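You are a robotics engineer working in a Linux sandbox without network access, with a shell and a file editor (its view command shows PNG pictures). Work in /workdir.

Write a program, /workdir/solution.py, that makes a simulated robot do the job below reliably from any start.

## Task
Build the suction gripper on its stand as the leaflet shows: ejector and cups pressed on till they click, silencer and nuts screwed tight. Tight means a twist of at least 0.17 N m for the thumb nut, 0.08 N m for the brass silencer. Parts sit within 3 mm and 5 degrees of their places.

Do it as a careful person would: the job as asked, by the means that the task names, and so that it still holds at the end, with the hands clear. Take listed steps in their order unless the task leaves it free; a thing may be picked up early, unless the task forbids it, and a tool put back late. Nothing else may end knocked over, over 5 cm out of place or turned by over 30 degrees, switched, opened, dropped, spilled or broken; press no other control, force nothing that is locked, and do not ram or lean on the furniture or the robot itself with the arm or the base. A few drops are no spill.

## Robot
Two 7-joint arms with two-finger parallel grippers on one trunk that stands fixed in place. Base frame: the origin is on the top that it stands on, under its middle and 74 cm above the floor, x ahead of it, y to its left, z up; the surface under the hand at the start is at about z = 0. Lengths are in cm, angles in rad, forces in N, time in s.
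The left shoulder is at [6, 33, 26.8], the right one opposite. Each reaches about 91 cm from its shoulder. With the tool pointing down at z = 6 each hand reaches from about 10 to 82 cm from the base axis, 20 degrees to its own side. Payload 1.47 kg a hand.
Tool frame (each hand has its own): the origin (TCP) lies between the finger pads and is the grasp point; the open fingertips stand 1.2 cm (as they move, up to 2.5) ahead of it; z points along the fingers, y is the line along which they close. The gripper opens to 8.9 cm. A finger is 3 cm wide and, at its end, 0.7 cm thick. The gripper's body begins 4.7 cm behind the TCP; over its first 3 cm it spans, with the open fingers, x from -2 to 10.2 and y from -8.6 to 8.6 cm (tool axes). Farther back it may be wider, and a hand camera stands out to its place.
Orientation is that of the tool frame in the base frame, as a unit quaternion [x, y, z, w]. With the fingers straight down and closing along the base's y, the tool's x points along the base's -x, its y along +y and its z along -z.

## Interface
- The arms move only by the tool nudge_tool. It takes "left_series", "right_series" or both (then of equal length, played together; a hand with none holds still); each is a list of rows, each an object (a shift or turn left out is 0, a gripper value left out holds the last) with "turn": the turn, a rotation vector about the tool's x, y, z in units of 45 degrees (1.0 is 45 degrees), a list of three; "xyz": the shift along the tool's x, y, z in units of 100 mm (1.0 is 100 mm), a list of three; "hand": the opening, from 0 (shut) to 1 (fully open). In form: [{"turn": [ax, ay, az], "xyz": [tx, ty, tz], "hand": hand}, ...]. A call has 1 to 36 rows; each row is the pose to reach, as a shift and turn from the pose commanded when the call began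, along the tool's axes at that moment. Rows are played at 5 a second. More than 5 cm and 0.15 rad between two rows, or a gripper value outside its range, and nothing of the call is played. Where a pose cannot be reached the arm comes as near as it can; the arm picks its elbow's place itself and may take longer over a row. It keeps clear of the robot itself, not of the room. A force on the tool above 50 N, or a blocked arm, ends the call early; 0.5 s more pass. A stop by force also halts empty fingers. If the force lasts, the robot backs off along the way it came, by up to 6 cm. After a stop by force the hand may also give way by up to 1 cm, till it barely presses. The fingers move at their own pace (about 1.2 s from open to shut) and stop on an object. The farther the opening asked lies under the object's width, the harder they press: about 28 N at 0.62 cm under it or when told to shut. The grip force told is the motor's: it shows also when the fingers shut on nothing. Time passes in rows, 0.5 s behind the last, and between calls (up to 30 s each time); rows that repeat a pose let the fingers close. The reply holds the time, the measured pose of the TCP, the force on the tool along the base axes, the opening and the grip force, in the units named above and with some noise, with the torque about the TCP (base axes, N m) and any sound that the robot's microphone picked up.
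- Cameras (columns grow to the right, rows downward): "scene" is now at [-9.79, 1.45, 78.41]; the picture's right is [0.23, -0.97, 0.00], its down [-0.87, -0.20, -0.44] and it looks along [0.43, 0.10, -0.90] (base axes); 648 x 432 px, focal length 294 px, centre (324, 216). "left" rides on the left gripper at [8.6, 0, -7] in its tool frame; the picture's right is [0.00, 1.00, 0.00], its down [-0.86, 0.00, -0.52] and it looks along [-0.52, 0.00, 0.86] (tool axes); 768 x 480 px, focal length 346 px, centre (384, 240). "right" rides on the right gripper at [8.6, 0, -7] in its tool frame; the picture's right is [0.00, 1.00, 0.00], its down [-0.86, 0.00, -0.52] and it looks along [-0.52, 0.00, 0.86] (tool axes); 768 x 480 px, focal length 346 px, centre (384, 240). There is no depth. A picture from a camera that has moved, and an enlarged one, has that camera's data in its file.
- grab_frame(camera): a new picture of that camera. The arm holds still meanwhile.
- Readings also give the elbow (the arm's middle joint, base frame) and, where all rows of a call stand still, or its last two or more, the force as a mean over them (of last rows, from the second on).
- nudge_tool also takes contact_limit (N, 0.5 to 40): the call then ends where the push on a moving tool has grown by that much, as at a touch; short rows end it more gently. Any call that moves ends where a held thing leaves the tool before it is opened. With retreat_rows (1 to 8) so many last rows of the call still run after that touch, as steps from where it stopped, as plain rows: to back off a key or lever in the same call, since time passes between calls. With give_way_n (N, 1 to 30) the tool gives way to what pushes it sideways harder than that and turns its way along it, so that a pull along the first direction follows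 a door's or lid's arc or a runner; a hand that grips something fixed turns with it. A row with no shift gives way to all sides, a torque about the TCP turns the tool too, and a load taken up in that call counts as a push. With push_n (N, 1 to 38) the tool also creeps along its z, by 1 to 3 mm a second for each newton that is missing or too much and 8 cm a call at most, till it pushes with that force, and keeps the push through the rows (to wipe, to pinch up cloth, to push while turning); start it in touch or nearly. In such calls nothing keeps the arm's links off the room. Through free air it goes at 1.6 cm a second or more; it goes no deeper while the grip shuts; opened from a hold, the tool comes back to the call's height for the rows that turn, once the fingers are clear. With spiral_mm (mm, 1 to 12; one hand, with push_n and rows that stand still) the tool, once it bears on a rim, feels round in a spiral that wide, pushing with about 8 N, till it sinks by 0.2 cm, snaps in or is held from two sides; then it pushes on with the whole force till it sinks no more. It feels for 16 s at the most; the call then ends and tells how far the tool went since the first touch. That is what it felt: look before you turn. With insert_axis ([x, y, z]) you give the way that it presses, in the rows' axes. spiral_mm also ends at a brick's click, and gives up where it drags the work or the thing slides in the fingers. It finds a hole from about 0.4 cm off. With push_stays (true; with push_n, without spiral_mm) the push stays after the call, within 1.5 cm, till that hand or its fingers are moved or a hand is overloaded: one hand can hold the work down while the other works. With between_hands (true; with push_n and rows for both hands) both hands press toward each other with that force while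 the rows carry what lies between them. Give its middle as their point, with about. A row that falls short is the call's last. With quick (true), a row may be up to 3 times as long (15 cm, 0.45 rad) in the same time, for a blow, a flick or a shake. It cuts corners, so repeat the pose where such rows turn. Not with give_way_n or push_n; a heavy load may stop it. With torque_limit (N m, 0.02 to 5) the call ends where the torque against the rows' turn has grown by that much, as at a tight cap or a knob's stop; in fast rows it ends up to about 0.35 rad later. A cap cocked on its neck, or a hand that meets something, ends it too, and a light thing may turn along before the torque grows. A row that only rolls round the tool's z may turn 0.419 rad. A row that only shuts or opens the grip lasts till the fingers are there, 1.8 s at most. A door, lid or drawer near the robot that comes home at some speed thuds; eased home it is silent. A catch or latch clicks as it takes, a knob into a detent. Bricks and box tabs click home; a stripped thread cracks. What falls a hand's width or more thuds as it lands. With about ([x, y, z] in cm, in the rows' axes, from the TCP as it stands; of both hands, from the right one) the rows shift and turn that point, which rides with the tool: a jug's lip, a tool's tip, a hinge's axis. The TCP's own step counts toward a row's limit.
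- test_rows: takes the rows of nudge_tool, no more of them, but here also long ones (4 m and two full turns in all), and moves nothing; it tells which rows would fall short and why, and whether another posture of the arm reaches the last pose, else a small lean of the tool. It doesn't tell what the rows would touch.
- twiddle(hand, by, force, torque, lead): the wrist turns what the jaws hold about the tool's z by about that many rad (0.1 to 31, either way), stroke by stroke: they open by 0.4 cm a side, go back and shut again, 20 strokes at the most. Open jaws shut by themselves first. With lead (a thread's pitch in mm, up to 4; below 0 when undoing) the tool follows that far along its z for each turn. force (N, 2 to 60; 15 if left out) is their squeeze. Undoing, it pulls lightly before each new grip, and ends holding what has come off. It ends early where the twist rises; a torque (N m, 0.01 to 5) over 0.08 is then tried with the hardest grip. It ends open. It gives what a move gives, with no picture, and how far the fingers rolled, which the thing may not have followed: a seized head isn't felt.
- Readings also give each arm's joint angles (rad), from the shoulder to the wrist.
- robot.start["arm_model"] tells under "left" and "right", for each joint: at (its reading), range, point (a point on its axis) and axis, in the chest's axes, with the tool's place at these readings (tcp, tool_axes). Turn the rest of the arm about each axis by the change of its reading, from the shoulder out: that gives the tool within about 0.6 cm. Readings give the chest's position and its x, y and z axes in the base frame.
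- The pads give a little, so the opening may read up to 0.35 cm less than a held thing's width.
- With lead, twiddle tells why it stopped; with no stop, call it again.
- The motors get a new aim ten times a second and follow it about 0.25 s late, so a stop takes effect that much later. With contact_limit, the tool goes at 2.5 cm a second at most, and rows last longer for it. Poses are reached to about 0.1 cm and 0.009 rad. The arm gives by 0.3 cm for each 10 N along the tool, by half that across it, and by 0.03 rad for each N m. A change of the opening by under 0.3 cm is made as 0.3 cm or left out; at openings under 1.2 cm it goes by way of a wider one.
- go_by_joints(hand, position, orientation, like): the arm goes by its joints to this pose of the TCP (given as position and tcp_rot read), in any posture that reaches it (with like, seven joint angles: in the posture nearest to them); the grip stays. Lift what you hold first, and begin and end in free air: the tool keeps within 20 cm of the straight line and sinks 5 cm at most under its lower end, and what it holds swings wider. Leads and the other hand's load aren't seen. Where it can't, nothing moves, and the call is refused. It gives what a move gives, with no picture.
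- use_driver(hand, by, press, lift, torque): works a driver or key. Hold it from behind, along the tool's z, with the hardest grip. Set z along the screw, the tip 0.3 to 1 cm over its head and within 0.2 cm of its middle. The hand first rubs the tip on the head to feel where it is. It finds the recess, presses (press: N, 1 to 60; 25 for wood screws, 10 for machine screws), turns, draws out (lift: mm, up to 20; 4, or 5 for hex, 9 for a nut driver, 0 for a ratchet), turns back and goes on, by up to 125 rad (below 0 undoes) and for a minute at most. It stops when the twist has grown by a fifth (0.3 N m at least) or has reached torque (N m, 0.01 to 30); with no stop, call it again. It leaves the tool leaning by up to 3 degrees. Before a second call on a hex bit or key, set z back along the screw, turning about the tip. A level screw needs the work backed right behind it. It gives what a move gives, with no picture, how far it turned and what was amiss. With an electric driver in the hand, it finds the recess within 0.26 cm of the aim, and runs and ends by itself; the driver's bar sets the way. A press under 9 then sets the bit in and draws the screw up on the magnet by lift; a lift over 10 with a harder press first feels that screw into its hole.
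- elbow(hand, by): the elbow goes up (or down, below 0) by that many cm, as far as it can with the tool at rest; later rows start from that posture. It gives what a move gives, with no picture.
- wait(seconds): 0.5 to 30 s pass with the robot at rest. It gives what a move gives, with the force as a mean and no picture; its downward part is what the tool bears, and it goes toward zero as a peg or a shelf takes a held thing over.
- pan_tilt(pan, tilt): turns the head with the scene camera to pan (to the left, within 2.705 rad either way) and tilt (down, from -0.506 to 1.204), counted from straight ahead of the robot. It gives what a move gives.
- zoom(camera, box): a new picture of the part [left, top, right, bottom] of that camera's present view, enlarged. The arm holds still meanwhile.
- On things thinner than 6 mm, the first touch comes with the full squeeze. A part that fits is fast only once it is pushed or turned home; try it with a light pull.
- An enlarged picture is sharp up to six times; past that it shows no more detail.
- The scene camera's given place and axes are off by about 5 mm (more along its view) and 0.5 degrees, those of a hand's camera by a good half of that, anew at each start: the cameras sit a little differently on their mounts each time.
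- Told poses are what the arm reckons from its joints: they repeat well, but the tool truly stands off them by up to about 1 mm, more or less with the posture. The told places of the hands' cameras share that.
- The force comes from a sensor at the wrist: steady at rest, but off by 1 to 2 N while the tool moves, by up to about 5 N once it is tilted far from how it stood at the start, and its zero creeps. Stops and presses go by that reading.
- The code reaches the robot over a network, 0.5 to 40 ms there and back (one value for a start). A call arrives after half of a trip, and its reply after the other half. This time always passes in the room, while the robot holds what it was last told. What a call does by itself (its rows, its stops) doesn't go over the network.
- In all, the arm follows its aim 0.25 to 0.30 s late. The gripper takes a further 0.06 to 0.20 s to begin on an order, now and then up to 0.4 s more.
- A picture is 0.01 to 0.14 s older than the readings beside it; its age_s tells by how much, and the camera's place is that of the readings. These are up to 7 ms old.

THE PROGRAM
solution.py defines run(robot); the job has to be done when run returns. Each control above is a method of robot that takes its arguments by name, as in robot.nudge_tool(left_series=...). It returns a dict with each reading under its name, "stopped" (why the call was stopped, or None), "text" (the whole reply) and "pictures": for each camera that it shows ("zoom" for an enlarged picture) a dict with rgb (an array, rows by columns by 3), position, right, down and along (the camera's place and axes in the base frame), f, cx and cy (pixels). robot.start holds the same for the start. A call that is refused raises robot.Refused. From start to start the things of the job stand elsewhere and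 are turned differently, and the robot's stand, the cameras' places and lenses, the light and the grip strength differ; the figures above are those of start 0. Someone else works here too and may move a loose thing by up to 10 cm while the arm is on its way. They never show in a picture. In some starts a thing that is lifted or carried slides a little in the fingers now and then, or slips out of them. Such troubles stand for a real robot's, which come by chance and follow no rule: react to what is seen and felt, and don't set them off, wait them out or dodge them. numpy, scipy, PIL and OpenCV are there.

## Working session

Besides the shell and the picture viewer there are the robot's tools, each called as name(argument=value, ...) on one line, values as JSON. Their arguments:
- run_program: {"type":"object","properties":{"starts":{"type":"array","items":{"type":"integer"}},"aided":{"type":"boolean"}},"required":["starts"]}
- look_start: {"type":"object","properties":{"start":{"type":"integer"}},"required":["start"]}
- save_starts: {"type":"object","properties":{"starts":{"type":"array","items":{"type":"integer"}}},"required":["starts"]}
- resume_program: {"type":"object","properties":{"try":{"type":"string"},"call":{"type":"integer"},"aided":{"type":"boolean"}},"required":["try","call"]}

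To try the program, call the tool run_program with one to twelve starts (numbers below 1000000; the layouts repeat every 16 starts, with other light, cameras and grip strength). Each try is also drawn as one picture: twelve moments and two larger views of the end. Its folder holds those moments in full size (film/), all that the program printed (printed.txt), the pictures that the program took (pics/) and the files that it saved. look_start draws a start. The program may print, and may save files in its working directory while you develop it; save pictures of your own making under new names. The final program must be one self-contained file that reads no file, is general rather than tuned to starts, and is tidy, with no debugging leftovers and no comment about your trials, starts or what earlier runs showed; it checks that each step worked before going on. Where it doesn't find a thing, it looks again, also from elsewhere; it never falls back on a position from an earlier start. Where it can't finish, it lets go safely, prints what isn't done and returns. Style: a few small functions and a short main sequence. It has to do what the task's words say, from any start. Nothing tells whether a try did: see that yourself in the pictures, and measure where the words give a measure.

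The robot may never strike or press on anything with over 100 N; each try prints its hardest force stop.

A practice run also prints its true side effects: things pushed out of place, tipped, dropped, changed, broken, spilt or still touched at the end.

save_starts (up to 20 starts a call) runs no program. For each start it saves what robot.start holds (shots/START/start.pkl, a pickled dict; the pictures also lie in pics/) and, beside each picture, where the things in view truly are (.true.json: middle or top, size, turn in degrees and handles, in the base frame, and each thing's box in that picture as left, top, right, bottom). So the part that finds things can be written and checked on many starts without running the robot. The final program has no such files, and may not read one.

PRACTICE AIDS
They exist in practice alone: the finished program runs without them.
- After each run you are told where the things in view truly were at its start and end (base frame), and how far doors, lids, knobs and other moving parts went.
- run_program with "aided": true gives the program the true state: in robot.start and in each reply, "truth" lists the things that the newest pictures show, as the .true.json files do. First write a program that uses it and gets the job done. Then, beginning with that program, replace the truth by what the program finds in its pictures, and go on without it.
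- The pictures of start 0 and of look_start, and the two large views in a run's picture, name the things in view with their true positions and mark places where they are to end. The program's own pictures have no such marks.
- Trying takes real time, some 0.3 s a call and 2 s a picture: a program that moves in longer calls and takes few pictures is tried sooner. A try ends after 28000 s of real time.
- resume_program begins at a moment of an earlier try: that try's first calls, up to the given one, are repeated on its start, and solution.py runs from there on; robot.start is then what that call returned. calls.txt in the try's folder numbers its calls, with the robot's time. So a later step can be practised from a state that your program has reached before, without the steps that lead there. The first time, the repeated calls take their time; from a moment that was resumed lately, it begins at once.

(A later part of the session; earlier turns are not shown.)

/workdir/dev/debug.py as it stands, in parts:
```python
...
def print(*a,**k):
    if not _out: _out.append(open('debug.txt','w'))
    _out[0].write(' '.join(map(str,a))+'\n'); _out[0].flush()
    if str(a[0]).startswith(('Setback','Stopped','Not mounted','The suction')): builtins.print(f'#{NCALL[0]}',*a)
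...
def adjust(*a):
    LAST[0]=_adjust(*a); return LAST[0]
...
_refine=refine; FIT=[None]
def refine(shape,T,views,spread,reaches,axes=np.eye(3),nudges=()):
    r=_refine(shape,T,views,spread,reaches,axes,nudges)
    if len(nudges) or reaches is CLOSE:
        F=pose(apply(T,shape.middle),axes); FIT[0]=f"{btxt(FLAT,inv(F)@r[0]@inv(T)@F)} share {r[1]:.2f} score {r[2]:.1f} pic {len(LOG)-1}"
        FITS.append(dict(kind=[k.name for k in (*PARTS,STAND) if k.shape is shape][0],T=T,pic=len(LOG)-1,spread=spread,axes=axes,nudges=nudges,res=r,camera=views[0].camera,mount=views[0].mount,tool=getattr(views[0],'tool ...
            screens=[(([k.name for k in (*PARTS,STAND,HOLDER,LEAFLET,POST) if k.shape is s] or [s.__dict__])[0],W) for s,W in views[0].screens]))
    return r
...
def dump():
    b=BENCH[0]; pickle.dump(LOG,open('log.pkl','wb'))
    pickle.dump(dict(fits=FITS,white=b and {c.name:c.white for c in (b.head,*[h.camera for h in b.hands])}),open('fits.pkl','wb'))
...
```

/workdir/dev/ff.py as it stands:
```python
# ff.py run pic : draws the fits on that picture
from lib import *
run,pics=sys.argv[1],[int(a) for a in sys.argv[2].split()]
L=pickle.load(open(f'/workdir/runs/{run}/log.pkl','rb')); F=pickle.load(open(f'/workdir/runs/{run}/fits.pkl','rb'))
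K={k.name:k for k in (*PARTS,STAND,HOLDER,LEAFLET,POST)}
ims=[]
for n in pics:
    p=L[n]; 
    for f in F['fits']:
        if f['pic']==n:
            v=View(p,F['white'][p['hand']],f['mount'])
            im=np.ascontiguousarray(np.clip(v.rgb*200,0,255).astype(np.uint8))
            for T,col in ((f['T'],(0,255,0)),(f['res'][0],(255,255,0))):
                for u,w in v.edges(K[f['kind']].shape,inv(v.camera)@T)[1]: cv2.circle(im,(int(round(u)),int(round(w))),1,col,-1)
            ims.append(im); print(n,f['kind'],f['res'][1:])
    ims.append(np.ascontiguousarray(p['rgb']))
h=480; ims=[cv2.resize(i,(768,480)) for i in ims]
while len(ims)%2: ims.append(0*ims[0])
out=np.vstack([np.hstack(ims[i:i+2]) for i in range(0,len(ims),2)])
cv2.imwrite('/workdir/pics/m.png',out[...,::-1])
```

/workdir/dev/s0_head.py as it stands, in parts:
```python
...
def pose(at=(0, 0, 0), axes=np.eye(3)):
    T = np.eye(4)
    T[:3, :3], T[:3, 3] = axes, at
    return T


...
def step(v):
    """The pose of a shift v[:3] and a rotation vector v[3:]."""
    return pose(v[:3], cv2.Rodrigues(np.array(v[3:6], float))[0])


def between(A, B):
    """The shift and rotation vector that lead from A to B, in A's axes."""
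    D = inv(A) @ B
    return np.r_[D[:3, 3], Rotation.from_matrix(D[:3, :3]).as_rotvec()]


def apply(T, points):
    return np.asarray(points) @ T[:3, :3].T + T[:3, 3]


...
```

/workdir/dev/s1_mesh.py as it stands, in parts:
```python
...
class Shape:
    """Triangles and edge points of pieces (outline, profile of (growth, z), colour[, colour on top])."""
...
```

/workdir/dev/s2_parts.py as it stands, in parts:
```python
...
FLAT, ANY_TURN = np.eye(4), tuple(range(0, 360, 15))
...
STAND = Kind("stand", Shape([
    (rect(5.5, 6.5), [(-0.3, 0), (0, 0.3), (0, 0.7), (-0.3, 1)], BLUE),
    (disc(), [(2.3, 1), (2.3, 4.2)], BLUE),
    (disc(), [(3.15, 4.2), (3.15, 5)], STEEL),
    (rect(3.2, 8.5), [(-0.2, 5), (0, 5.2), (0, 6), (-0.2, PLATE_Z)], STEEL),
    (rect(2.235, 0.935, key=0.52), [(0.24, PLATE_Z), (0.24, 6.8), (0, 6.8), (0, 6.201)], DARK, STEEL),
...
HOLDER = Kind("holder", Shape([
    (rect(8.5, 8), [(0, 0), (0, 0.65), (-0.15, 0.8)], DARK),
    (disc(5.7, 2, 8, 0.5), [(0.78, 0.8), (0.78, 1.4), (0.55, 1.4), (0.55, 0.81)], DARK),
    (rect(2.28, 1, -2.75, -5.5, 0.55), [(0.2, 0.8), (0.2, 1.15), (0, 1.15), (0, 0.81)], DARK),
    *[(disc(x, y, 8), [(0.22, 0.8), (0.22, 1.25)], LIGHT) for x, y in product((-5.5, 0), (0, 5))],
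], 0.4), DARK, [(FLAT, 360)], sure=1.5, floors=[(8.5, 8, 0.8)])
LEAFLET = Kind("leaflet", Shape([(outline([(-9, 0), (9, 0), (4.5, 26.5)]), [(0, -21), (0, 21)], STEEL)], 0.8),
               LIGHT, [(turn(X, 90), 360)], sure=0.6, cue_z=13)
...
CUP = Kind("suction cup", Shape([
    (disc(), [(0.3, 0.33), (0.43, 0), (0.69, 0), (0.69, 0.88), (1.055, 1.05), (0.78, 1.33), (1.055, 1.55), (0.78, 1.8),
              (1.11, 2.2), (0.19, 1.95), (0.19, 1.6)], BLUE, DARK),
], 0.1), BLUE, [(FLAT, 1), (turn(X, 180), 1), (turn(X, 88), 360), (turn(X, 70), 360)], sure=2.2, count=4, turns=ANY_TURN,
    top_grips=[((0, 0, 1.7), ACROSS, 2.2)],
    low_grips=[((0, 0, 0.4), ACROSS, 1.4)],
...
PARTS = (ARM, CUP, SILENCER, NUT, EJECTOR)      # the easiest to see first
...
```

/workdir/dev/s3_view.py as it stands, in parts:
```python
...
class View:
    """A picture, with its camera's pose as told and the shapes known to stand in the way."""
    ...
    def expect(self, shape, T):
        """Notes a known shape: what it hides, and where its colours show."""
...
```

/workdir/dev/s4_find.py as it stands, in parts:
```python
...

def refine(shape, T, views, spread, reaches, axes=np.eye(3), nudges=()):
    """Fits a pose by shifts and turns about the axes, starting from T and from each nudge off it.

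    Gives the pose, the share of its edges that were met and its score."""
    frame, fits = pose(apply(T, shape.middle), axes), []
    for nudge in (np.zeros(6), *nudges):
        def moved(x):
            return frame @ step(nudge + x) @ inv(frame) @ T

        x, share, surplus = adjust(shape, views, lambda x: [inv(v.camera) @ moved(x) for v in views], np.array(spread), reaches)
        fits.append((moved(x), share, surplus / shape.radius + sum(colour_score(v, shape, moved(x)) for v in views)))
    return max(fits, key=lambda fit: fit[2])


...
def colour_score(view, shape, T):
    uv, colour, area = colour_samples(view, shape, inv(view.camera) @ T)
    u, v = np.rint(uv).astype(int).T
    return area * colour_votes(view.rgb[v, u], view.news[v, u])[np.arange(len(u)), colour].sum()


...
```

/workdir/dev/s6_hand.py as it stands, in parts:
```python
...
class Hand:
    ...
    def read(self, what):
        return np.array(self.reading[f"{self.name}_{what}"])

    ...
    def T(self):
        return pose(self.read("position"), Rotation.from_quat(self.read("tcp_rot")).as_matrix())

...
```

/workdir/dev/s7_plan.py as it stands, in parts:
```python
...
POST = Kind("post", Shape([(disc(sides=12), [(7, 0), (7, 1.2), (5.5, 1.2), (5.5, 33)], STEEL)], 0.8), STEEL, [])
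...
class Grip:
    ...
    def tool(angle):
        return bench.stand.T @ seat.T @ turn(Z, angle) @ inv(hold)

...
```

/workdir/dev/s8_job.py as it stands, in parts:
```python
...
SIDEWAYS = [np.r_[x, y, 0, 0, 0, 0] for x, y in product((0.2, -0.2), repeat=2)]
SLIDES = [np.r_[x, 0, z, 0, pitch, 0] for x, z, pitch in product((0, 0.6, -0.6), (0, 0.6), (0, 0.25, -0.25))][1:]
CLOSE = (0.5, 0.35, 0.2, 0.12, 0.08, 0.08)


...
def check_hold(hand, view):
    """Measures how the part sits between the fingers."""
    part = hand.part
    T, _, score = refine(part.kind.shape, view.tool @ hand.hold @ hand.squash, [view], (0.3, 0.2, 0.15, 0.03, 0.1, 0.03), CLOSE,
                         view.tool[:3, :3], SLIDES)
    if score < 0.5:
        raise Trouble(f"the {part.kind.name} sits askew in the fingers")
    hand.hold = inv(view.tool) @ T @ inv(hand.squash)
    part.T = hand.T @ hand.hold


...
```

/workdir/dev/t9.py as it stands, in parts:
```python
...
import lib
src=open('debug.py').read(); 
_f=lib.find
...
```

```bash
cd /workdir/dev; cat > h1.py <<'EOF'
# collects the check_hold fits with their pictures
from lib import *
K={k.name:k for k in (*PARTS,STAND,HOLDER,LEAFLET,POST)}
out=[]
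for d in sorted(glob.glob('/workdir/runs/02[0-9]_*')):
    if not os.path.exists(d+'/fits.pkl'): continue
    L=pickle.load(open(d+'/log.pkl','rb')); F=pickle.load(open(d+'/fits.pkl','rb'))
    for f in F['fits']:
        if len(f['nudges'])>10 or (len(f['nudges'])==0):
            p=L[f['pic']]
            out.append(dict(f,run=d.split('/')[-1],p=p,white=F['white'][p['hand']],own=len(f['nudges'])>10))
pickle.dump(out,open('/tmp/holds.pkl','wb')); print(len(out))
EOF
OMP_NUM_THREADS=1 python3 h1.py
cat > h2.py <<'EOF'
from lib import *
K={k.name:k for k in (*PARTS,STAND,HOLDER,LEAFLET,POST)}
H=pickle.load(open('/tmp/holds.pkl','rb'))
def view(f):
    v=View(f['p'],f['white'],f['mount']); v.tool=f['tool']
    for s,W in f['screens']:
        if isinstance(s,str): sh=K[s].shape
        else: sh=Shape.__new__(Shape); sh.__dict__.update(s)
        v.expect(sh,W)
    return v
if __name__=='__main__':
  for f in H:
    if f['kind']!='suction cup' or not f['own']: continue
    v=view(f); sh=CUP.shape; T=f['T']; sv=np.linalg.svd(T[:3,:3])[1]
    frame=pose(apply(T,sh.middle),v.tool[:3,:3])
    def moved(x): return frame@step(x)@pose(axes=np.diag(1+x[6:9]))@inv(frame)@T
    x,share,sur=adjust(sh,[v],lambda x:[inv(v.camera)@moved(x)],np.array([0.05,0.2,0.03,0.03,0.05,0.03,0.05,0.15,0.02]),CLOSE)
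    print(f['run'],f['pic'],f['p']['hand'],'sy %.2f'%sv[2],'hold',(inv(v.tool)@frame)[:3,3],x[:3],np.degrees(x[3:6]).round(0),'scale',x[6:],'share %.2f'%share,'was %.2f'%f['res'][1])
EOF
OMP_NUM_THREADS=1 timeout 500 python3 h2.py
```

```text
270
020_start29 49 left sy 0.70 hold [-0.04 -0.05  2.73] [ 0.02 -0.05  0.01] [-0. -1.  0.] scale [ 0.    0.01 -0.  ] share 0.36 was 0.54
020_start29 52 left sy 0.72 hold [ 0.   -0.    2.72] [ 0.01 -0.04  0.  ] [-0. -0. -0.] scale [ 0.01  0.01 -0.  ] share 0.24 was 0.57
020_start29 54 right sy 0.97 hold [0.03 0.04 2.74] [0.02 0.03 0.  ] [ 0. -1.  0.] scale [ 0.01  0.04 -0.  ] share 0.10 was 0.48
020_start29 57 right sy 0.99 hold [ 0.01 -0.07  2.7 ] [-0.05  0.11 -0.01] [ 0. -0.  0.] scale [-0.01 -0.03 -0.  ] share 0.46 was 0.55
020_start29 60 left sy 0.99 hold [ 0.07 -0.02  2.71] [ 0.01 -0.06  0.01] [-0. -2. -0.] scale [ 0.01  0.02 -0.  ] share 0.32 was 0.60
021_start32 48 left sy 0.69 hold [0.05 0.02 2.76] [ 0.02 -0.04  0.  ] [ 0. -1.  0.] scale [ 0.01  0.04 -0.  ] share 0.31 was 0.66
021_start32 51 right sy 0.97 hold [0.   0.03 2.72] [-0.03  0.01 -0.01] [0. 0. 0.] scale [-0.01  0.    0.  ] share 0.54 was 0.54
021_start32 54 right sy 0.98 hold [-0.03 -0.    2.67] [0.   0.05 0.  ] [-0.  0. -0.] scale [-0.    0.01 -0.  ] share 0.61 was 0.60
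021_start32 57 right sy 0.98 hold [-0.03 -0.07  2.77] [-0.03  0.11 -0.01] [-0.  1.  0.] scale [-0.  0.  0.] share 0.47 was 0.50
021_start33 45 left sy 0.73 hold [ 0.02 -0.05  2.71] [-0.01  0.07 -0.  ] [ 0. -0.  0.] scale [-0.01 -0.01 -0.  ] share 0.16 was 0.52
021_start33 47 right sy 0.69 hold [0.03 0.04 2.67] [ 0.   -0.04  0.  ] [-0. -1. -0.] scale [-0.01 -0.02 -0.  ] share 0.52 was 0.48
021_start33 50 right sy 0.98 hold [0.04 0.   2.68] [0.01 0.01 0.  ] [-1.  0.  0.] scale [-0.01 -0.01 -0.  ] share 0.54 was 0.53
021_start33 53 left sy 0.69 hold [-0.63 -0.03  2.74] [-0.03 -0.04 -0.01] [ 0.  1. -0.] scale [-0.01 -0.05  0.  ] share 0.37 was 0.56
021_start33 56 right sy 0.98 hold [-0.06 -0.05  2.72] [0.03 0.05 0.01] [ 0. -0. -0.] scale [-0.   -0.01 -0.  ] share 0.63 was 0.64
021_start34 71 left sy 0.72 hold [-1.86 -0.    1.87] [ 0.   -0.08 -0.  ] [-0. -0. -0.] scale [ 0.   -0.01  0.  ] share 0.14 was 0.57
021_start34 73 right sy 0.70 hold [-0.02  0.05  2.77] [ 0.01 -0.11  0.  ] [-0. -0. -0.] scale [ 0.01 -0.01 -0.  ] share 0.48 was 0.48
021_start34 76 right sy 0.70 hold [-0.6  -0.01  2.75] [-0.01 -0.   -0.  ] [-0. -0.  0.] scale [-0.   -0.01 -0.  ] share 0.42 was 0.42
021_start34 79 left sy 0.98 hold [0.   0.05 2.71] [ 0.04 -0.02  0.01] [ 0. -0. -0.] scale [ 0. -0. -0.] share 0.62 was 0.64
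021_start34 82 left sy 0.98 hold [0.07 0.04 2.67] [ 0.02 -0.    0.01] [-0. -1.  0.] scale [ 0.   -0.01 -0.  ] share 0.64 was 0.63
021_start39 59 right sy 0.99 hold [-0.01  0.07  2.68] [ 0.02 -0.03  0.01] [ 1. -0.  0.] scale [-0.01 -0.02 -0.  ] share 0.57 was 0.57
021_start39 62 right sy 0.69 hold [-0.02  0.02  2.75] [-0.03  0.03 -0.01] [-0.  1. -0.] scale [-0.02 -0.05 -0.  ] share 0.36 was 0.55
021_start39 65 right sy 0.99 hold [-0.06 -0.02  2.71] [-0.01  0.08 -0.  ] [-0. -0. -0.] scale [-0.01 -0.02 -0.  ] share 0.55 was 0.53
021_start39 68 right sy 0.99 hold [-0.03  0.03  2.73] [-0.02  0.03 -0.01] [-0. -0.  0.] scale [-0.01 -0.01 -0.  ] share 0.56 was 0.55
021_start40 39 left sy 0.70 hold [0.04 0.03 2.67] [-0.01 -0.24 -0.  ] [ 0. -0. -0.] scale [-0.01 -0.02 -0.  ] share 0.41 was 0.40
021_start40 40 left sy 1.00 hold [ 0.   -0.21  2.69] [0. 0. 0.] [ 0.  0. -0.] scale [-0. -0. -0.] share 0.56 was 0.56
021_start40 43 left sy 0.98 hold [-0.02  0.06  2.73] [-0.02 -0.27 -0.01] [ 0. -0. -0.] scale [-0.   -0.01 -0.  ] share 0.50 was 0.53
021_start40 46 right sy 0.98 hold [-0.03  0.02  2.69] [-0.03 -0.01 -0.01] [-0. -1.  0.] scale [-0.   -0.01 -0.  ] share 0.59 was 0.60
021_start40 49 right sy 0.98 hold [0.02 0.01 2.67] [-0.01 -0.01 -0.  ] [ 0. -0.  0.] scale [-0.01 -0.   -0.  ] share 0.59 was 0.58
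021_start42 41 left sy 0.98 hold [-0.03  0.02  2.68] [-0.01 -0.04 -0.  ] [1. 0. 0.] scale [-0.01 -0.01 -0.  ] share 0.48 was 0.49
021_start42 44 left sy 0.69 hold [0.06 0.02 2.64] [ 0.02 -0.01  0.01] [-0. -1. -0.] scale [ 0.02  0.05 -0.  ] share 0.24 was 0.58
021_start42 47 left sy 0.69 hold [-0.   -0.    2.73] [-0.02 -0.01 -0.01] [ 1.  0. -0.] scale [-0.   -0.01  0.  ] share 0.51 was 0.53
021_start42 50 left sy 0.97 hold [ 0.04 -0.02  2.71] [-0.03  0.03 -0.01] [-0. -0. -0.] scale [-0.  0.  0.] share 0.51 was 0.54
021_start43 40 right sy 0.69 hold [-0.01  0.04  2.69] [-0.03  0.01 -0.01] [-0. -0.  0.] scale [-0.   -0.01  0.  ] share 0.55 was 0.59
021_start43 43 right sy 0.69 hold [0.01 0.06 2.71] [-0.01 -0.02 -0.  ] [-0.  0. -0.] scale [-0. -0.  0.] share 0.56 was 0.56
021_start43 46 right sy 0.99 hold [-0.01  0.    2.72] [-0.01  0.03 -0.  ] [ 0. -0. -0.] scale [-0.01 -0.01 -0.  ] share 0.65 was 0.63
021_start43 49 left sy 0.73 hold [1.47 0.01 2.71] [-0.01 -0.   -0.  ] [-0.  0. -0.] scale [-0.02 -0.06 -0.  ] share 0.60 was 0.43
021_start43 51 right sy 0.96 hold [-0.07  0.06  2.7 ] [-0.04 -0.02 -0.01] [ 0. -0.  0.] scale [-0.01  0.01 -0.  ] share 0.49 was 0.61
022_start51 41 left sy 0.70 hold [-0.01  0.01  2.75] [-0.   -0.08  0.  ] [-0. -0.  0.] scale [-0.   -0.03 -0.  ] share 0.56 was 0.52
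022_start51 44 right sy 0.97 hold [0.   0.05 2.75] [-0.   -0.04  0.  ] [ 0. -0. -0.] scale [-0.01  0.   -0.  ] share 0.57 was 0.57
022_start51 47 right sy 0.97 hold [0.02 0.02 2.64] [ 0.05 -0.01  0.02] [ 0. -1. -0.] scale [ 0.01  0.   -0.  ] share 0.56 was 0.63
022_start51 50 right sy 0.97 hold [-0.04  0.08  2.78] [ 0.01 -0.07  0.  ] [ 0.  1. -0.] scale [-0.01  0.01 -0.  ] share 0.48 was 0.47
022_start52 45 right sy 0.69 hold [-0.03 -0.01  2.68] [-0.03  0.06 -0.01] [-0. -0. -0.] scale [-0.01 -0.03 -0.  ] share 0.45 was 0.57
022_start52 48 left sy 0.97 hold [-0.01 -0.06  2.7 ] [-0.03  0.05 -0.01] [-0.  0.  0.] scale [-0.02 -0.03 -0.  ] share 0.39 was 0.53
022_start52 51 left sy 0.69 hold [-0.1  -0.12  2.71] [0.01 0.12 0.  ] [-0. -0. -0.] scale [ 0. -0. -0.] share 0.52 was 0.52
022_start52 54 left sy 0.99 hold [-0.01  0.02  2.66] [-0.03 -0.04 -0.01] [ 1. -0. -0.] scale [-0.   -0.01  0.  ] share 0.55 was 0.56
022_start53 42 left sy 0.70 hold [ 0.01 -0.06  2.79] [-0.01  0.03 -0.  ] [-0. -0.  0.] scale [-0.01 -0.03 -0.  ] share 0.51 was 0.52
022_start53 45 right sy 0.70 hold [0.02 0.09 2.77] [-0.01  0.01 -0.  ] [0. 1. 0.] scale [-0.01  0.05  0.  ] share 0.18 was 0.46
022_start53 54 right sy 0.76 hold [0.04 0.06 2.68] [ 0.03 -0.03  0.01] [ 0. -0. -0.] scale [ 0.02 -0.05 -0.  ] share 0.47 was 0.48
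022_start53 56 left sy 0.70 hold [-0.04 -0.04  2.7 ] [-0.   -0.02 -0.  ] [ 0. -0. -0.] scale [-0.   -0.01 -0.  ] share 0.62 was 0.61
022_start53 59 right sy 0.97 hold [ 0.05 -0.08  2.67] [0.02 0.12 0.01] [-1. -0. -0.] scale [-0.    0.01 -0.  ] share 0.58 was 0.58
022_start53 62 left sy 0.97 hold [-0.02  0.03  2.73] [-0.01  0.04 -0.  ] [0. 1. 0.] scale [-0.01  0.01  0.  ] share 0.15 was 0.51
022_start54 38 left sy 0.69 hold [ 0.01 -0.03  2.71] [-0.02  0.1  -0.  ] [-0. -0. -0.] scale [-0.01 -0.02 -0.  ] share 0.58 was 0.57
022_start54 41 left sy 0.69 hold [-0.03 -0.02  2.73] [0.01 0.1  0.  ] [-0. -0.  0.] scale [-0.  0. -0.] share 0.55 was 0.55
022_start54 44 left sy 0.69 hold [-0.02  0.03  2.69] [0.01 0.07 0.  ] [-0. -1.  0.] scale [ 0.01  0.03 -0.  ] share 0.17 was 0.40
022_start54 47 right sy 1.00 hold [-0.04  0.    2.77] [-0.04 -0.03 -0.01] [-0.  0. -0.] scale [-0.01 -0.    0.  ] share 0.49 was 0.53
022_start57 38 left sy 0.70 hold [0.03 0.03 2.74] [-0.01 -0.05 -0.  ] [ 0. -0.  0.] scale [-0.   -0.01 -0.  ] share 0.52 was 0.51
022_start57 41 right sy 0.96 hold [ 0.02 -0.03  2.71] [-0.04  0.06 -0.01] [ 0. -1. -0.] scale [-0.01  0.   -0.  ] share 0.52 was 0.57
022_start57 44 right sy 0.98 hold [ 0.   -0.05  2.75] [-0.    0.08  0.  ] [ 0. -1.  0.] scale [-0.   -0.02 -0.  ] share 0.62 was 0.60
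022_start57 47 right sy 0.98 hold [ 0.   -0.01  2.66] [-0.01  0.05 -0.  ] [-0. -0. -0.] scale [-0.01 -0.01 -0.  ] share 0.54 was 0.53
022_start60 47 left sy 0.70 hold [ 0.04 -0.    2.67] [-0.01 -0.01 -0.  ] [-0. -0. -0.] scale [-0.01 -0.02 -0.  ] share 0.57 was 0.53
022_start60 50 right sy 0.99 hold [ 0.6  -0.02  2.72] [ 0.01 -0.03  0.  ] [ 0. -0. -0.] scale [ 0. -0. -0.] share 0.61 was 0.61
022_start60 53 left sy 1.00 hold [-0.01 -0.    2.78] [-0.03 -0.02 -0.01] [-0. -1. -0.] scale [-0.01 -0.02 -0.  ] share 0.55 was 0.55
022_start60 56 right sy 0.97 hold [0.05 0.05 2.74] [-0.04 -0.09 -0.01] [ 0. -1. -0.] scale [-0.01  0.   -0.  ] share 0.57 was 0.64
022_start62 84 right sy 0.70 hold [0.12 0.05 2.71] [ 0.03 -0.04  0.01] [ 0. -0.  0.] scale [ 0.   -0.01 -0.  ] share 0.48 was 0.52
022_start62 87 left sy 0.95 hold [-0.    0.06  2.7 ] [-0.    0.04 -0.  ] [0. 0. 0.] scale [-0.    0.01  0.  ] share 0.09 was 0.49
022_start62 90 right sy 0.70 hold [0.   0.   2.64] [0.03 0.01 0.01] [ 0. -0.  0.] scale [ 0.   -0.01 -0.  ] share 0.54 was 0.57
022_start62 93 right sy 0.99 hold [-0.02 -0.06  2.68] [0.03 0.07 0.01] [-1. -0. -0.] scale [-0.   -0.01 -0.  ] share 0.58 was 0.58
022_start63 46 right sy 0.69 hold [0.57 0.   2.72] [ 0.01 -0.03  0.  ] [ 0. -0.  0.] scale [-0.01 -0.01 -0.  ] share 0.57 was 0.54
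022_start63 49 right sy 0.69 hold [0.07 0.04 2.75] [ 0.   -0.07  0.  ] [ 0. -0.  0.] scale [-0.01 -0.01 -0.  ] share 0.61 was 0.59
022_start63 52 right sy 0.99 hold [ 0.06 -0.05  2.69] [-0.01  0.04 -0.  ] [-0.  0. -0.] scale [-0.01 -0.02 -0.  ] share 0.61 was 0.60
022_start63 55 right sy 0.99 hold [0.01 0.   2.71] [-0.01 -0.03 -0.  ] [0. 0. 0.] scale [-0.01 -0.01 -0.  ] share 0.59 was 0.58
```

```bash
cd /workdir/dev; cat > h3.py <<'EOF'
from h2 import *
import time
SP=(0.3, 0.2, 0.15, 0.03, 0.1, 0.03)
def d(f,T,v):
    F=pose(apply(f['T'],K[f['kind']].shape.middle),v.tool[:3,:3]); b=between(FLAT,inv(F)@T@inv(f['T'])@F); return np.r_[b[:3],np.degrees(b[4])]
FINE=(0.2,0.15,0.1,0.08,0.08)
A=[np.r_[x,y,0,0,0,0] for x,y in product((0,0.15,-0.15),(0,0.15,-0.15))][1:]
B=[np.r_[x,y,z,0,p,0] for x,y,z,p in product((0,0.3,-0.3,0.6,-0.6),(0,),(0,0.3,0.6,0.9),(0,0.17,-0.17))][1:]
part=int(sys.argv[1]); R=[]
for n,f in enumerate(H):
    if not f['own'] or n%2!=part: continue
    v=view(f); sh=K[f['kind']].shape; t=time.process_time()
    a=refine(sh,f['T'],[v],(0.1,0.15,0.07,0.03,0.05,0.03),FINE,v.tool[:3,:3],A); t1=time.process_time()
    b=refine(sh,f['T'],[v],(0.2,0.2,0.15,0.03,0.1,0.03),(0.3,)+FINE,v.tool[:3,:3],B); t2=time.process_time()
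    R.append((f['run'],f['pic'],f['kind'],[(d(f,r[0],v),r[1],r[2]) for r in (f['res'],a,b)],t1-t,t2-t1))
pickle.dump(R,open(f'/tmp/h3_{part}.pkl','wb'))
EOF
(OMP_NUM_THREADS=1 timeout 570 python3 h3.py 0 & OMP_NUM_THREADS=1 timeout 570 python3 h3.py 1; wait); cat > h4.py <<'EOF'
import pickle,numpy as np
np.set_printoptions(precision=2,suppress=True,linewidth=200)
R=sum((pickle.load(open(f'/tmp/h3_{i}.pkl','rb')) for i in (0,1)),[])
print(len(R),np.mean([r[4] for r in R]),np.mean([r[5] for r in R]))
for run,pic,k,fs,*_ in sorted(R,key=lambda r:(r[2],r[0])):
    o,a,b=fs
    if max(np.abs(o[0]-a[0])[:3].max(),np.abs(b[0]-a[0])[:3].max())>0.13 or np.abs(a[0][:3]).max()>0.2:
        print(run,pic,k[:7],' | '.join(f'{x[0]} {x[1]:.2f} {x[2]:.1f}' for x in fs))
EOF
python3 h4.py
```

```text
227 0.18805229948898733 1.8565389061057262
021_start34 58 cup arm [-0.1   0.11  0.41  0.34] 0.40 1.7 | [-0.    0.15  0.05 -1.1 ] 0.32 1.2 | [-0.08  0.12  0.33 -0.  ] 0.39 1.6
021_start39 41 cup arm [-0.06 -0.14  0.59  1.5 ] 0.33 1.5 | [-0.06 -0.17  0.01  0.89] 0.38 1.8 | [-0.32 -0.13  0.63  2.54] 0.45 2.1
021_start39 46 cup arm [  0.46  -0.04   0.58 -10.09] 0.36 2.1 | [ 0.01  0.02  0.04 -0.71] 0.31 1.7 | [-0.01 -0.05  0.61 -8.38] 0.42 2.4
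021_start39 48 cup arm [ 0.5   0.01 -0.08  0.13] 0.45 2.2 | [ 0.16  0.02 -0.02  1.01] 0.29 0.8 | [ 0.5   0.01 -0.08  0.17] 0.45 2.2
022_start57 29 cup arm [ 0.01  0.04  0.61 -0.33] 0.40 1.9 | [-0.2   0.12  0.01 -0.31] 0.21 0.1 | [ 0.01  0.04  0.61 -0.33] 0.40 1.9
022_start62 66 cup arm [-0.02 -0.02  0.03 -0.14] 0.37 1.9 | [-0.02 -0.03  0.03 -0.11] 0.37 1.9 | [-0.03 -0.02  0.17  0.42] 0.42 2.3
020_start29 17 ejector [-0.48  0.06  0.53  0.85] 0.35 4.7 | [-0.04 -0.12  0.02  0.71] 0.35 4.6 | [-0.32  0.03  0.3  -0.22] 0.42 5.7
020_start29 19 ejector [-0.33 -0.06  0.58  3.67] 0.44 3.7 | [ 0.13 -0.13 -0.    3.03] 0.28 1.6 | [-0.05 -0.06  0.34  5.48] 0.60 5.9
021_start32 17 ejector [ 0.27 -0.05  0.92  1.51] 0.57 8.3 | [ 0.12 -0.03 -0.04  1.44] 0.13 -1.3 | [ 0.22 -0.05  0.97  1.5 ] 0.66 9.8
021_start39 23 ejector [-0.29 -0.01  0.52 -1.61] 0.27 2.7 | [ 0.14  0.15 -0.02 -0.49] 0.24 2.1 | [-0.49 -0.07  0.8  -1.46] 0.27 2.7
021_start40 18 ejector [-0.04 -0.21 -0.04 -0.13] 0.56 5.2 | [-0.04 -0.21 -0.04 -0.15] 0.56 5.1 | [-0.02 -0.16 -0.06 -0.03] 0.34 2.4
022_start57 18 ejector [-0.09  0.03  0.41  0.49] 0.57 5.5 | [ 0.13  0.07 -0.   -0.7 ] 0.32 1.9 | [-0.05  0.03  0.37  0.87] 0.59 5.6
022_start63 16 ejector [ 0.19  0.04 -0.15  3.81] 0.48 6.6 | [-0.1   0.11  0.01  0.57] 0.43 6.0 | [ 0.24  0.04 -0.17  4.61] 0.47 6.6
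022_start63 18 ejector [-0.07  0.09  0.38  2.33] 0.52 4.6 | [0.16 0.09 0.   1.02] 0.32 1.8 | [0.05 0.1  0.27 3.23] 0.55 5.2
021_start33 23 silence [-0.2  -0.06 -0.04  0.02] 0.63 3.1 | [-0.21 -0.07 -0.02  0.11] 0.63 3.2 | [-0.23 -0.06  0.01  0.23] 0.63 3.3
021_start35 24 silence [0.02 0.01 0.07 0.13] 0.44 2.4 | [ 0.04  0.01  0.03 -0.23] 0.41 2.2 | [-0.07  0.01  0.19  0.78] 0.42 2.5
021_start34 76 suction [-0.01  0.   -0.01 -0.2 ] 0.42 3.3 | [-0.01  0.   -0.01 -0.12] 0.42 3.3 | [-0.27  0.    0.28  0.56] 0.39 3.4
021_start34 73 suction [ 0.01 -0.11  0.01 -0.63] 0.48 1.8 | [ 0.02 -0.11  0.01 -0.54] 0.48 1.9 | [-0.16 -0.11  0.24 -0.47] 0.48 1.8
021_start40 39 suction [-0.03 -0.24  0.01 -0.21] 0.40 1.1 | [-0.02 -0.25 -0.   -0.24] 0.48 1.5 | [-0.03 -0.25  0.01 -0.23] 0.46 1.5
021_start40 43 suction [-0.05 -0.27  0.01  0.27] 0.53 4.5 | [-0.07 -0.27  0.03  0.19] 0.52 4.4 | [-0.05 -0.27  0.01  0.21] 0.53 4.5
021_start43 49 suction [-0.06 -0.03  0.02 -0.43] 0.43 3.8 | [-0.04 -0.03 -0.   -0.21] 0.43 3.8 | [-0.24 -0.    0.29  0.72] 0.48 4.1
022_start53 45 suction [-0.56 -0.09  0.59  1.64] 0.46 1.9 | [-0.14 -0.08  0.01  0.08] 0.52 1.9 | [-0.33 -0.08  0.28  0.73] 0.51 2.0
022_start53 42 suction [-0.04  0.03 -0.01  0.08] 0.52 1.8 | [-0.03  0.02 -0.01  0.06] 0.51 1.7 | [-0.25  0.04  0.28  0.85] 0.46 1.8
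022_start53 54 suction [ 0.03 -0.    0.05  0.53] 0.48 2.0 | [0.05 0.01 0.02 0.27] 0.48 1.9 | [-0.1  -0.02  0.22  1.35] 0.50 2.1
022_start54 44 suction [-0.68  0.04  0.56  2.24] 0.40 1.4 | [-0.22  0.05 -0.03  0.47] 0.49 1.7 | [-0.26  0.05  0.01  0.51] 0.50 1.8
021_start40 35 thumb n [-0.11 -0.27  0.01 -0.16] 0.76 6.9 | [-0.12 -0.27  0.02 -0.23] 0.76 6.9 | [-0.14 -0.27  0.04 -0.35] 0.75 6.8
```

```bash
cd /workdir/dev; python3 - <<'EOF'
import re
def sub(f,a,b):
    s=open(f).read(); assert s.count(a)==1,(f,a,s.count(a)); open(f,'w').write(s.replace(a,b))
sub('s4_find.py','''def refine(shape, T, views, spread, reaches, axes=np.eye(3), nudges=()):
    """Fits a pose by shifts and turns about the axes, starting from T and from each nudge off it.

    Gives the pose, the share of its edges that were met and its score."""''','''def refine(shape, T, views, spread, reaches, axes=np.eye(3), nudges=(), costs=0):
    """Fits a pose by shifts and turns about the axes, starting from T and from each nudge off it.

    Gives the pose, the share of its edges that were met and its score; shifts and turns may have costs."""''')
sub('s4_find.py','''        fits.append((moved(x), share, surplus / shape.radius + sum(colour_score(v, shape, moved(x)) for v in views)))
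    return max(fits, key=lambda fit: fit[2])''','''        score = surplus / shape.radius + sum(colour_score(v, shape, moved(x)) for v in views)
        fits.append((score - np.sum(costs * np.abs(nudge + x)), moved(x), share, score))
    return max(fits, key=lambda fit: fit[0])[1:]''')
sub('s8_job.py','''SLIDES = [np.r_[x, 0, z, 0, pitch, 0] for x, z, pitch in product((0, 0.6, -0.6), (0, 0.6), (0, 0.25, -0.25))][1:]
CLOSE = (0.5, 0.35, 0.2, 0.12, 0.08, 0.08)
''','''SLIDES = [np.r_[x, y, z, 0, pitch, 0] for x, z in product((0, 0.2, -0.2, 0.55, -0.55), (0, 0.35, 0.7))
          for y, pitch in ((0, 0), (0.15, 0), (-0.15, 0), (0, 0.17), (0, -0.17))][1:]
CLOSE, FINE = (0.5, 0.35, 0.2, 0.12, 0.08, 0.08), (0.25, 0.2, 0.15, 0.1, 0.08, 0.08)
''')
sub('s8_job.py','''    """Measures how the part sits between the fingers."""
    part = hand.part
    T, _, score = refine(part.kind.shape, view.tool @ hand.hold @ hand.squash, [view], (0.3, 0.2, 0.15, 0.03, 0.1, 0.03), CLOSE,
                         view.tool[:3, :3], SLIDES)
''','''    """Measures how the part sits between the fingers; it is likelier to have slid along them than across."""
    part = hand.part
    T, _, score = refine(part.kind.shape, view.tool @ hand.hold @ hand.squash, [view], (0.15, 0.15, 0.1, 0.03, 0.07, 0.03),
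                         FINE, view.tool[:3, :3], SLIDES, costs=(2, 0, 0.7, 0, 1.5, 0))
''')
sub('debug.py','''def refine(shape,T,views,spread,reaches,axes=np.eye(3),nudges=()):
    r=_refine(shape,T,views,spread,reaches,axes,nudges)''','''def refine(shape,T,views,spread,reaches,axes=np.eye(3),nudges=(),costs=0):
    r=_refine(shape,T,views,spread,reaches,axes,nudges,costs)''')
EOF
cat > h3.py <<'EOF'
from h2 import *
import time
def d(f,T,v):
    F=pose(apply(f['T'],K[f['kind']].shape.middle),v.tool[:3,:3]); b=between(FLAT,inv(F)@T@inv(f['T'])@F); return np.r_[b[:3],np.degrees(b[4])]
part=int(sys.argv[1]); R=[]
for n,f in enumerate(H):
    if not f['own'] or n%2!=part: continue
    v=view(f); sh=K[f['kind']].shape; t=time.process_time()
    a=refine(sh,f['T'],[v],(0.15, 0.15, 0.1, 0.03, 0.07, 0.03),FINE,v.tool[:3,:3],SLIDES,costs=(2, 0, 0.7, 0, 1.5, 0)); t1=time.process_time()
    R.append((f['run'],f['pic'],f['kind'],[(d(f,r[0],v),r[1],r[2]) for r in (f['res'],a,a)],t1-t,0))
pickle.dump(R,open(f'/tmp/h3_{part}.pkl','wb'))
EOF
(OMP_NUM_THREADS=1 timeout 570 python3 h3.py 0 & OMP_NUM_THREADS=1 timeout 570 python3 h3.py 1; wait); sed -i 's/for x in fs))/for x in fs[:2]))/; s/>0.13/>0.1/' h4.py; python3 h4.py
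```

```text
227 2.145701606092511 0.0
021_start34 58 cup arm [-0.1   0.11  0.41  0.34] 0.40 1.7 | [-0.08  0.11  0.38  0.44] 0.40 1.8
021_start39 41 cup arm [-0.06 -0.14  0.59  1.5 ] 0.33 1.5 | [-0.07 -0.17  0.03  0.9 ] 0.38 1.8
021_start39 46 cup arm [  0.46  -0.04   0.58 -10.09] 0.36 2.1 | [-0.01 -0.04  0.4  -9.11] 0.43 2.4
021_start39 48 cup arm [ 0.5   0.01 -0.08  0.13] 0.45 2.2 | [ 0.49  0.02 -0.07  0.1 ] 0.44 2.1
022_start57 29 cup arm [ 0.01  0.04  0.61 -0.33] 0.40 1.9 | [ 0.    0.04  0.63 -0.35] 0.40 1.9
020_start29 17 ejector [-0.48  0.06  0.53  0.85] 0.35 4.7 | [-0.3   0.14  0.31  0.18] 0.43 5.9
020_start29 19 ejector [-0.33 -0.06  0.58  3.67] 0.44 3.7 | [-0.05 -0.05  0.34  5.56] 0.60 5.9
021_start32 17 ejector [ 0.27 -0.05  0.92  1.51] 0.57 8.3 | [ 0.26 -0.05  0.93  1.43] 0.58 8.5
021_start32 19 ejector [-0.11  0.1   0.16 -0.48] 0.60 5.7 | [-0.15  0.1   0.21 -0.84] 0.60 5.9
021_start39 23 ejector [-0.29 -0.01  0.52 -1.61] 0.27 2.7 | [ 0.06 -0.01  0.03 -2.37] 0.26 2.4
021_start40 18 ejector [-0.04 -0.21 -0.04 -0.13] 0.56 5.2 | [-0.04 -0.21 -0.04 -0.13] 0.56 5.2
022_start52 25 ejector [ 0.03 -0.04  0.19  1.47] 0.60 5.7 | [-0.01 -0.04  0.23  1.13] 0.59 5.4
022_start57 18 ejector [-0.09  0.03  0.41  0.49] 0.57 5.5 | [-0.07  0.03  0.38  0.7 ] 0.60 5.7
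022_start63 16 ejector [ 0.19  0.04 -0.15  3.81] 0.48 6.6 | [-0.01  0.11 -0.04  1.4 ] 0.46 6.4
022_start63 18 ejector [-0.07  0.09  0.38  2.33] 0.52 4.6 | [-0.03  0.1   0.34  2.64] 0.53 5.0
021_start33 23 silence [-0.2  -0.06 -0.04  0.02] 0.63 3.1 | [-0.22 -0.07 -0.01  0.13] 0.64 3.3
020_start29 54 suction [-0.19  0.02 -0.03  0.43] 0.48 5.0 | [-0.21  0.02 -0.01  0.5 ] 0.48 5.1
021_start40 39 suction [-0.03 -0.24  0.01 -0.21] 0.40 1.1 | [-0.02 -0.25 -0.   -0.25] 0.47 1.5
021_start40 43 suction [-0.05 -0.27  0.01  0.27] 0.53 4.5 | [-0.07 -0.27  0.04  0.25] 0.53 4.5
022_start53 45 suction [-0.56 -0.09  0.59  1.64] 0.46 1.9 | [-0.11 -0.08 -0.03 -0.15] 0.52 1.9
022_start54 44 suction [-0.68  0.04  0.56  2.24] 0.40 1.4 | [-0.23  0.05 -0.01  0.45] 0.50 1.8
021_start40 35 thumb n [-0.11 -0.27  0.01 -0.16] 0.76 6.9 | [-0.13 -0.27  0.03 -0.28] 0.76 6.9
```

```bash
cd /workdir/dev; OMP_NUM_THREADS=1 python3 ff.py 021_start39 "23"; cp ../pics/m.png ../pics/m1.png;  OMP_NUM_THREADS=1 python3 ff.py 020_start29 "17"; python3 -c "
import cv2,numpy as np
a=cv2.imread('/workdir/pics/m1.png');b=cv2.imread('/workdir/pics/m.png');cv2.imwrite('/workdir/pics/m.png',np.vstack([a,b]))"; grep -n -B14 -A22 "pic 23" ../runs/021_start39/debug.txt | cut -c1-170 | head -60
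```

```text
23 ejector (np.float64(0.2681920355684214), np.float64(2.7056510218551))
17 ejector (np.float64(0.3472684799556199), np.float64(4.6965374905409725))
57-find: silencer 5.0 [34.1 31.   0.8] t90 (1.5s)
58-find: thumb nut 9.8 [43.8 20.4  0.7] t0; 9.6 [50.5 14.8  0.7] t0; 1.6 [59.1 29.3  1.2] t90 (2.1s)
59-find: ejector 4.9 [ 27.2 -27.8   1.9] t88; 1.3 [30.6 20.2  1.2] t167 (10.2s)
60-===== mount ejector cpu 138s
61-   #57 166s go_by l  p[26.88, -27.55, 16.82] F[0.4, 0.1, 0.5] gap 8.88/0.1  
62-   #58 169s nudge l {'contact_limit': 8} p[27.0, -27.53, 10.7] F[0.4, 0.1, 0.9] gap 8.19/0.1  
63-find: ejector 4.0 [ 27.4 -27.8   1.9] t87; -0.1 [ 33.  -30.6   3.4] t90 (2.0s)
64-look_at: True [ 26.69 -26.74   1.77] yaw -146.0 tilt 84.3 pic 22 (2.1s)
65-   #60 172s nudge l  p[26.92, -27.4, 8.72] F[0.4, -0.1, 0.7] gap 6.8/0.1  
66-   #61 175s nudge l {'contact_limit': 5} p[27.32, -27.66, 3.76] F[0.6, -0.1, 1.1] gap 6.8/0.0  
67-   #62 177s nudge l  p[27.33, -27.7, 3.68] F[0.3, 0.0, 1.0] gap 5.52/27.2  
68-   #63 179s nudge l  p[26.84, -27.24, 10.71] F[0.4, -0.2, 0.1] gap 5.52/27.4  
69-   #64 181s nudge l  p[26.88, -27.23, 18.48] F[0.6, -0.1, 0.0] gap 5.52/27.5  
70-   #65 187s go_by l  p[34.02, 0.39, 32.25] F[0.5, -0.2, 0.5] gap 5.52/27.0  
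71:check_hold: ejector [-0.29 -0.01  0.52] [-1.3 -1.6  1.4] share 0.27 score 2.7 pic 23 (0.6s)
72-   #67 189s nudge l  p[34.13, 0.88, 32.4] F[0.4, 0.2, 0.2] gap 5.52/27.1  
73-   #68 192s go_by r  p[33.99, -9.63, 39.67] F[0.3, -0.3, 0.6] gap 0.0/23.0  
74-   #69 193s nudge r  p[34.11, -7.54, 37.44] F[0.2, 0.0, 0.0] gap 3.8/0.0  
75-   #71 194s nudge r  p[34.3, -5.84, 36.13] F[0.3, -0.1, 0.0] gap 3.8/0.2  
76-   #72 197s nudge r {'contact_limit': 5} p[34.24, -2.39, 32.63] F[0.4, -0.1, 0.1] gap 3.8/0.1  
77-   #73 200s nudge r  p[34.28, -2.49, 32.63] F[0.1, -2.8, 0.9] gap 2.25/28.0  
78-   #74 201s nudge l  p[34.01, 0.8, 32.36] F[0.4, 0.2, 1.0] gap 6.36/0.0  
79-   #75 204s nudge l  p[34.23, 7.74, 39.64] F[0.5, 0.0, 0.9] gap 6.36/0.1  
80-   #76 207s go_by l  p[36.03, 45.97, 60.01] F[0.7, 0.4, 0.9] gap 6.36/0.0  
81-   #77 210s go_by r  p[34.95, 0.09, 19.29] F[0.2, 0.0, 0.0] gap 2.25/27.5  
82-   #78 214s nudge r {'contact_limit': 8} p[34.96, 0.13, 12.04] F[-0.2, 0.1, 0.2] gap 2.25/27.7  
83-check_hold: ejector [-0.14  0.11  0.09] [-1.3 -3.3  0.2] share 0.45 score 3.9 pic 25 (0.6s)
84-seat_as_seen: [ 0.05  0.04 -0.01] [ 0.   0.  -0.1] share 0.48 score 2.0 pic 25 (0.3s)
85-   #80 216s nudge r  p[35.07, 0.15, 10.86] F[0.1, -0.1, 0.0] gap 2.25/27.6  
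86-   #81 218s nudge r  p[34.98, 0.14, 10.82] F[0.2, 0.3, 0.1] gap 2.25/28.0  
87-   #82 219s nudge r  p[35.05, 0.02, 10.93] F[0.0, 0.2, 0.1] gap 2.25/27.6  
88-   #83 220s nudge r  p[34.93, 0.11, 10.81] F[0.1, 0.2, 0.3] gap 2.25/27.8  
89-   #84 221s nudge r {'contact_limit': 4} p[35.01, 0.06, 10.54] F[-0.2, -0.1, 0.1] gap 2.25/28.2 stopped in row 5 (right hand): TOUCH 
90-   #85 238s nudge r {'push_n': 8, 'spiral_mm': 4} p[34.86, 0.04, 10.15] F[4.3, -2.7, 7.8] gap 2.25/27.3  the right tool went since the first touch: [-0.16, -0.01, -0.3
91-check_hold: ejector [-0.11  0.03 -0.04] [ 0.1 -0.7 -1.6] share 0.59 score 5.9 pic 26 (0.6s)
92-lower: True off [-0.01 -0.03  0.13] (0.6s)
93-   #87 242s nudge r {'push_n': 32} p[34.88, 0.08, 10.01] F[-2.5, -11.5, 31.1] gap 2.29/28.1  heard: snap
```

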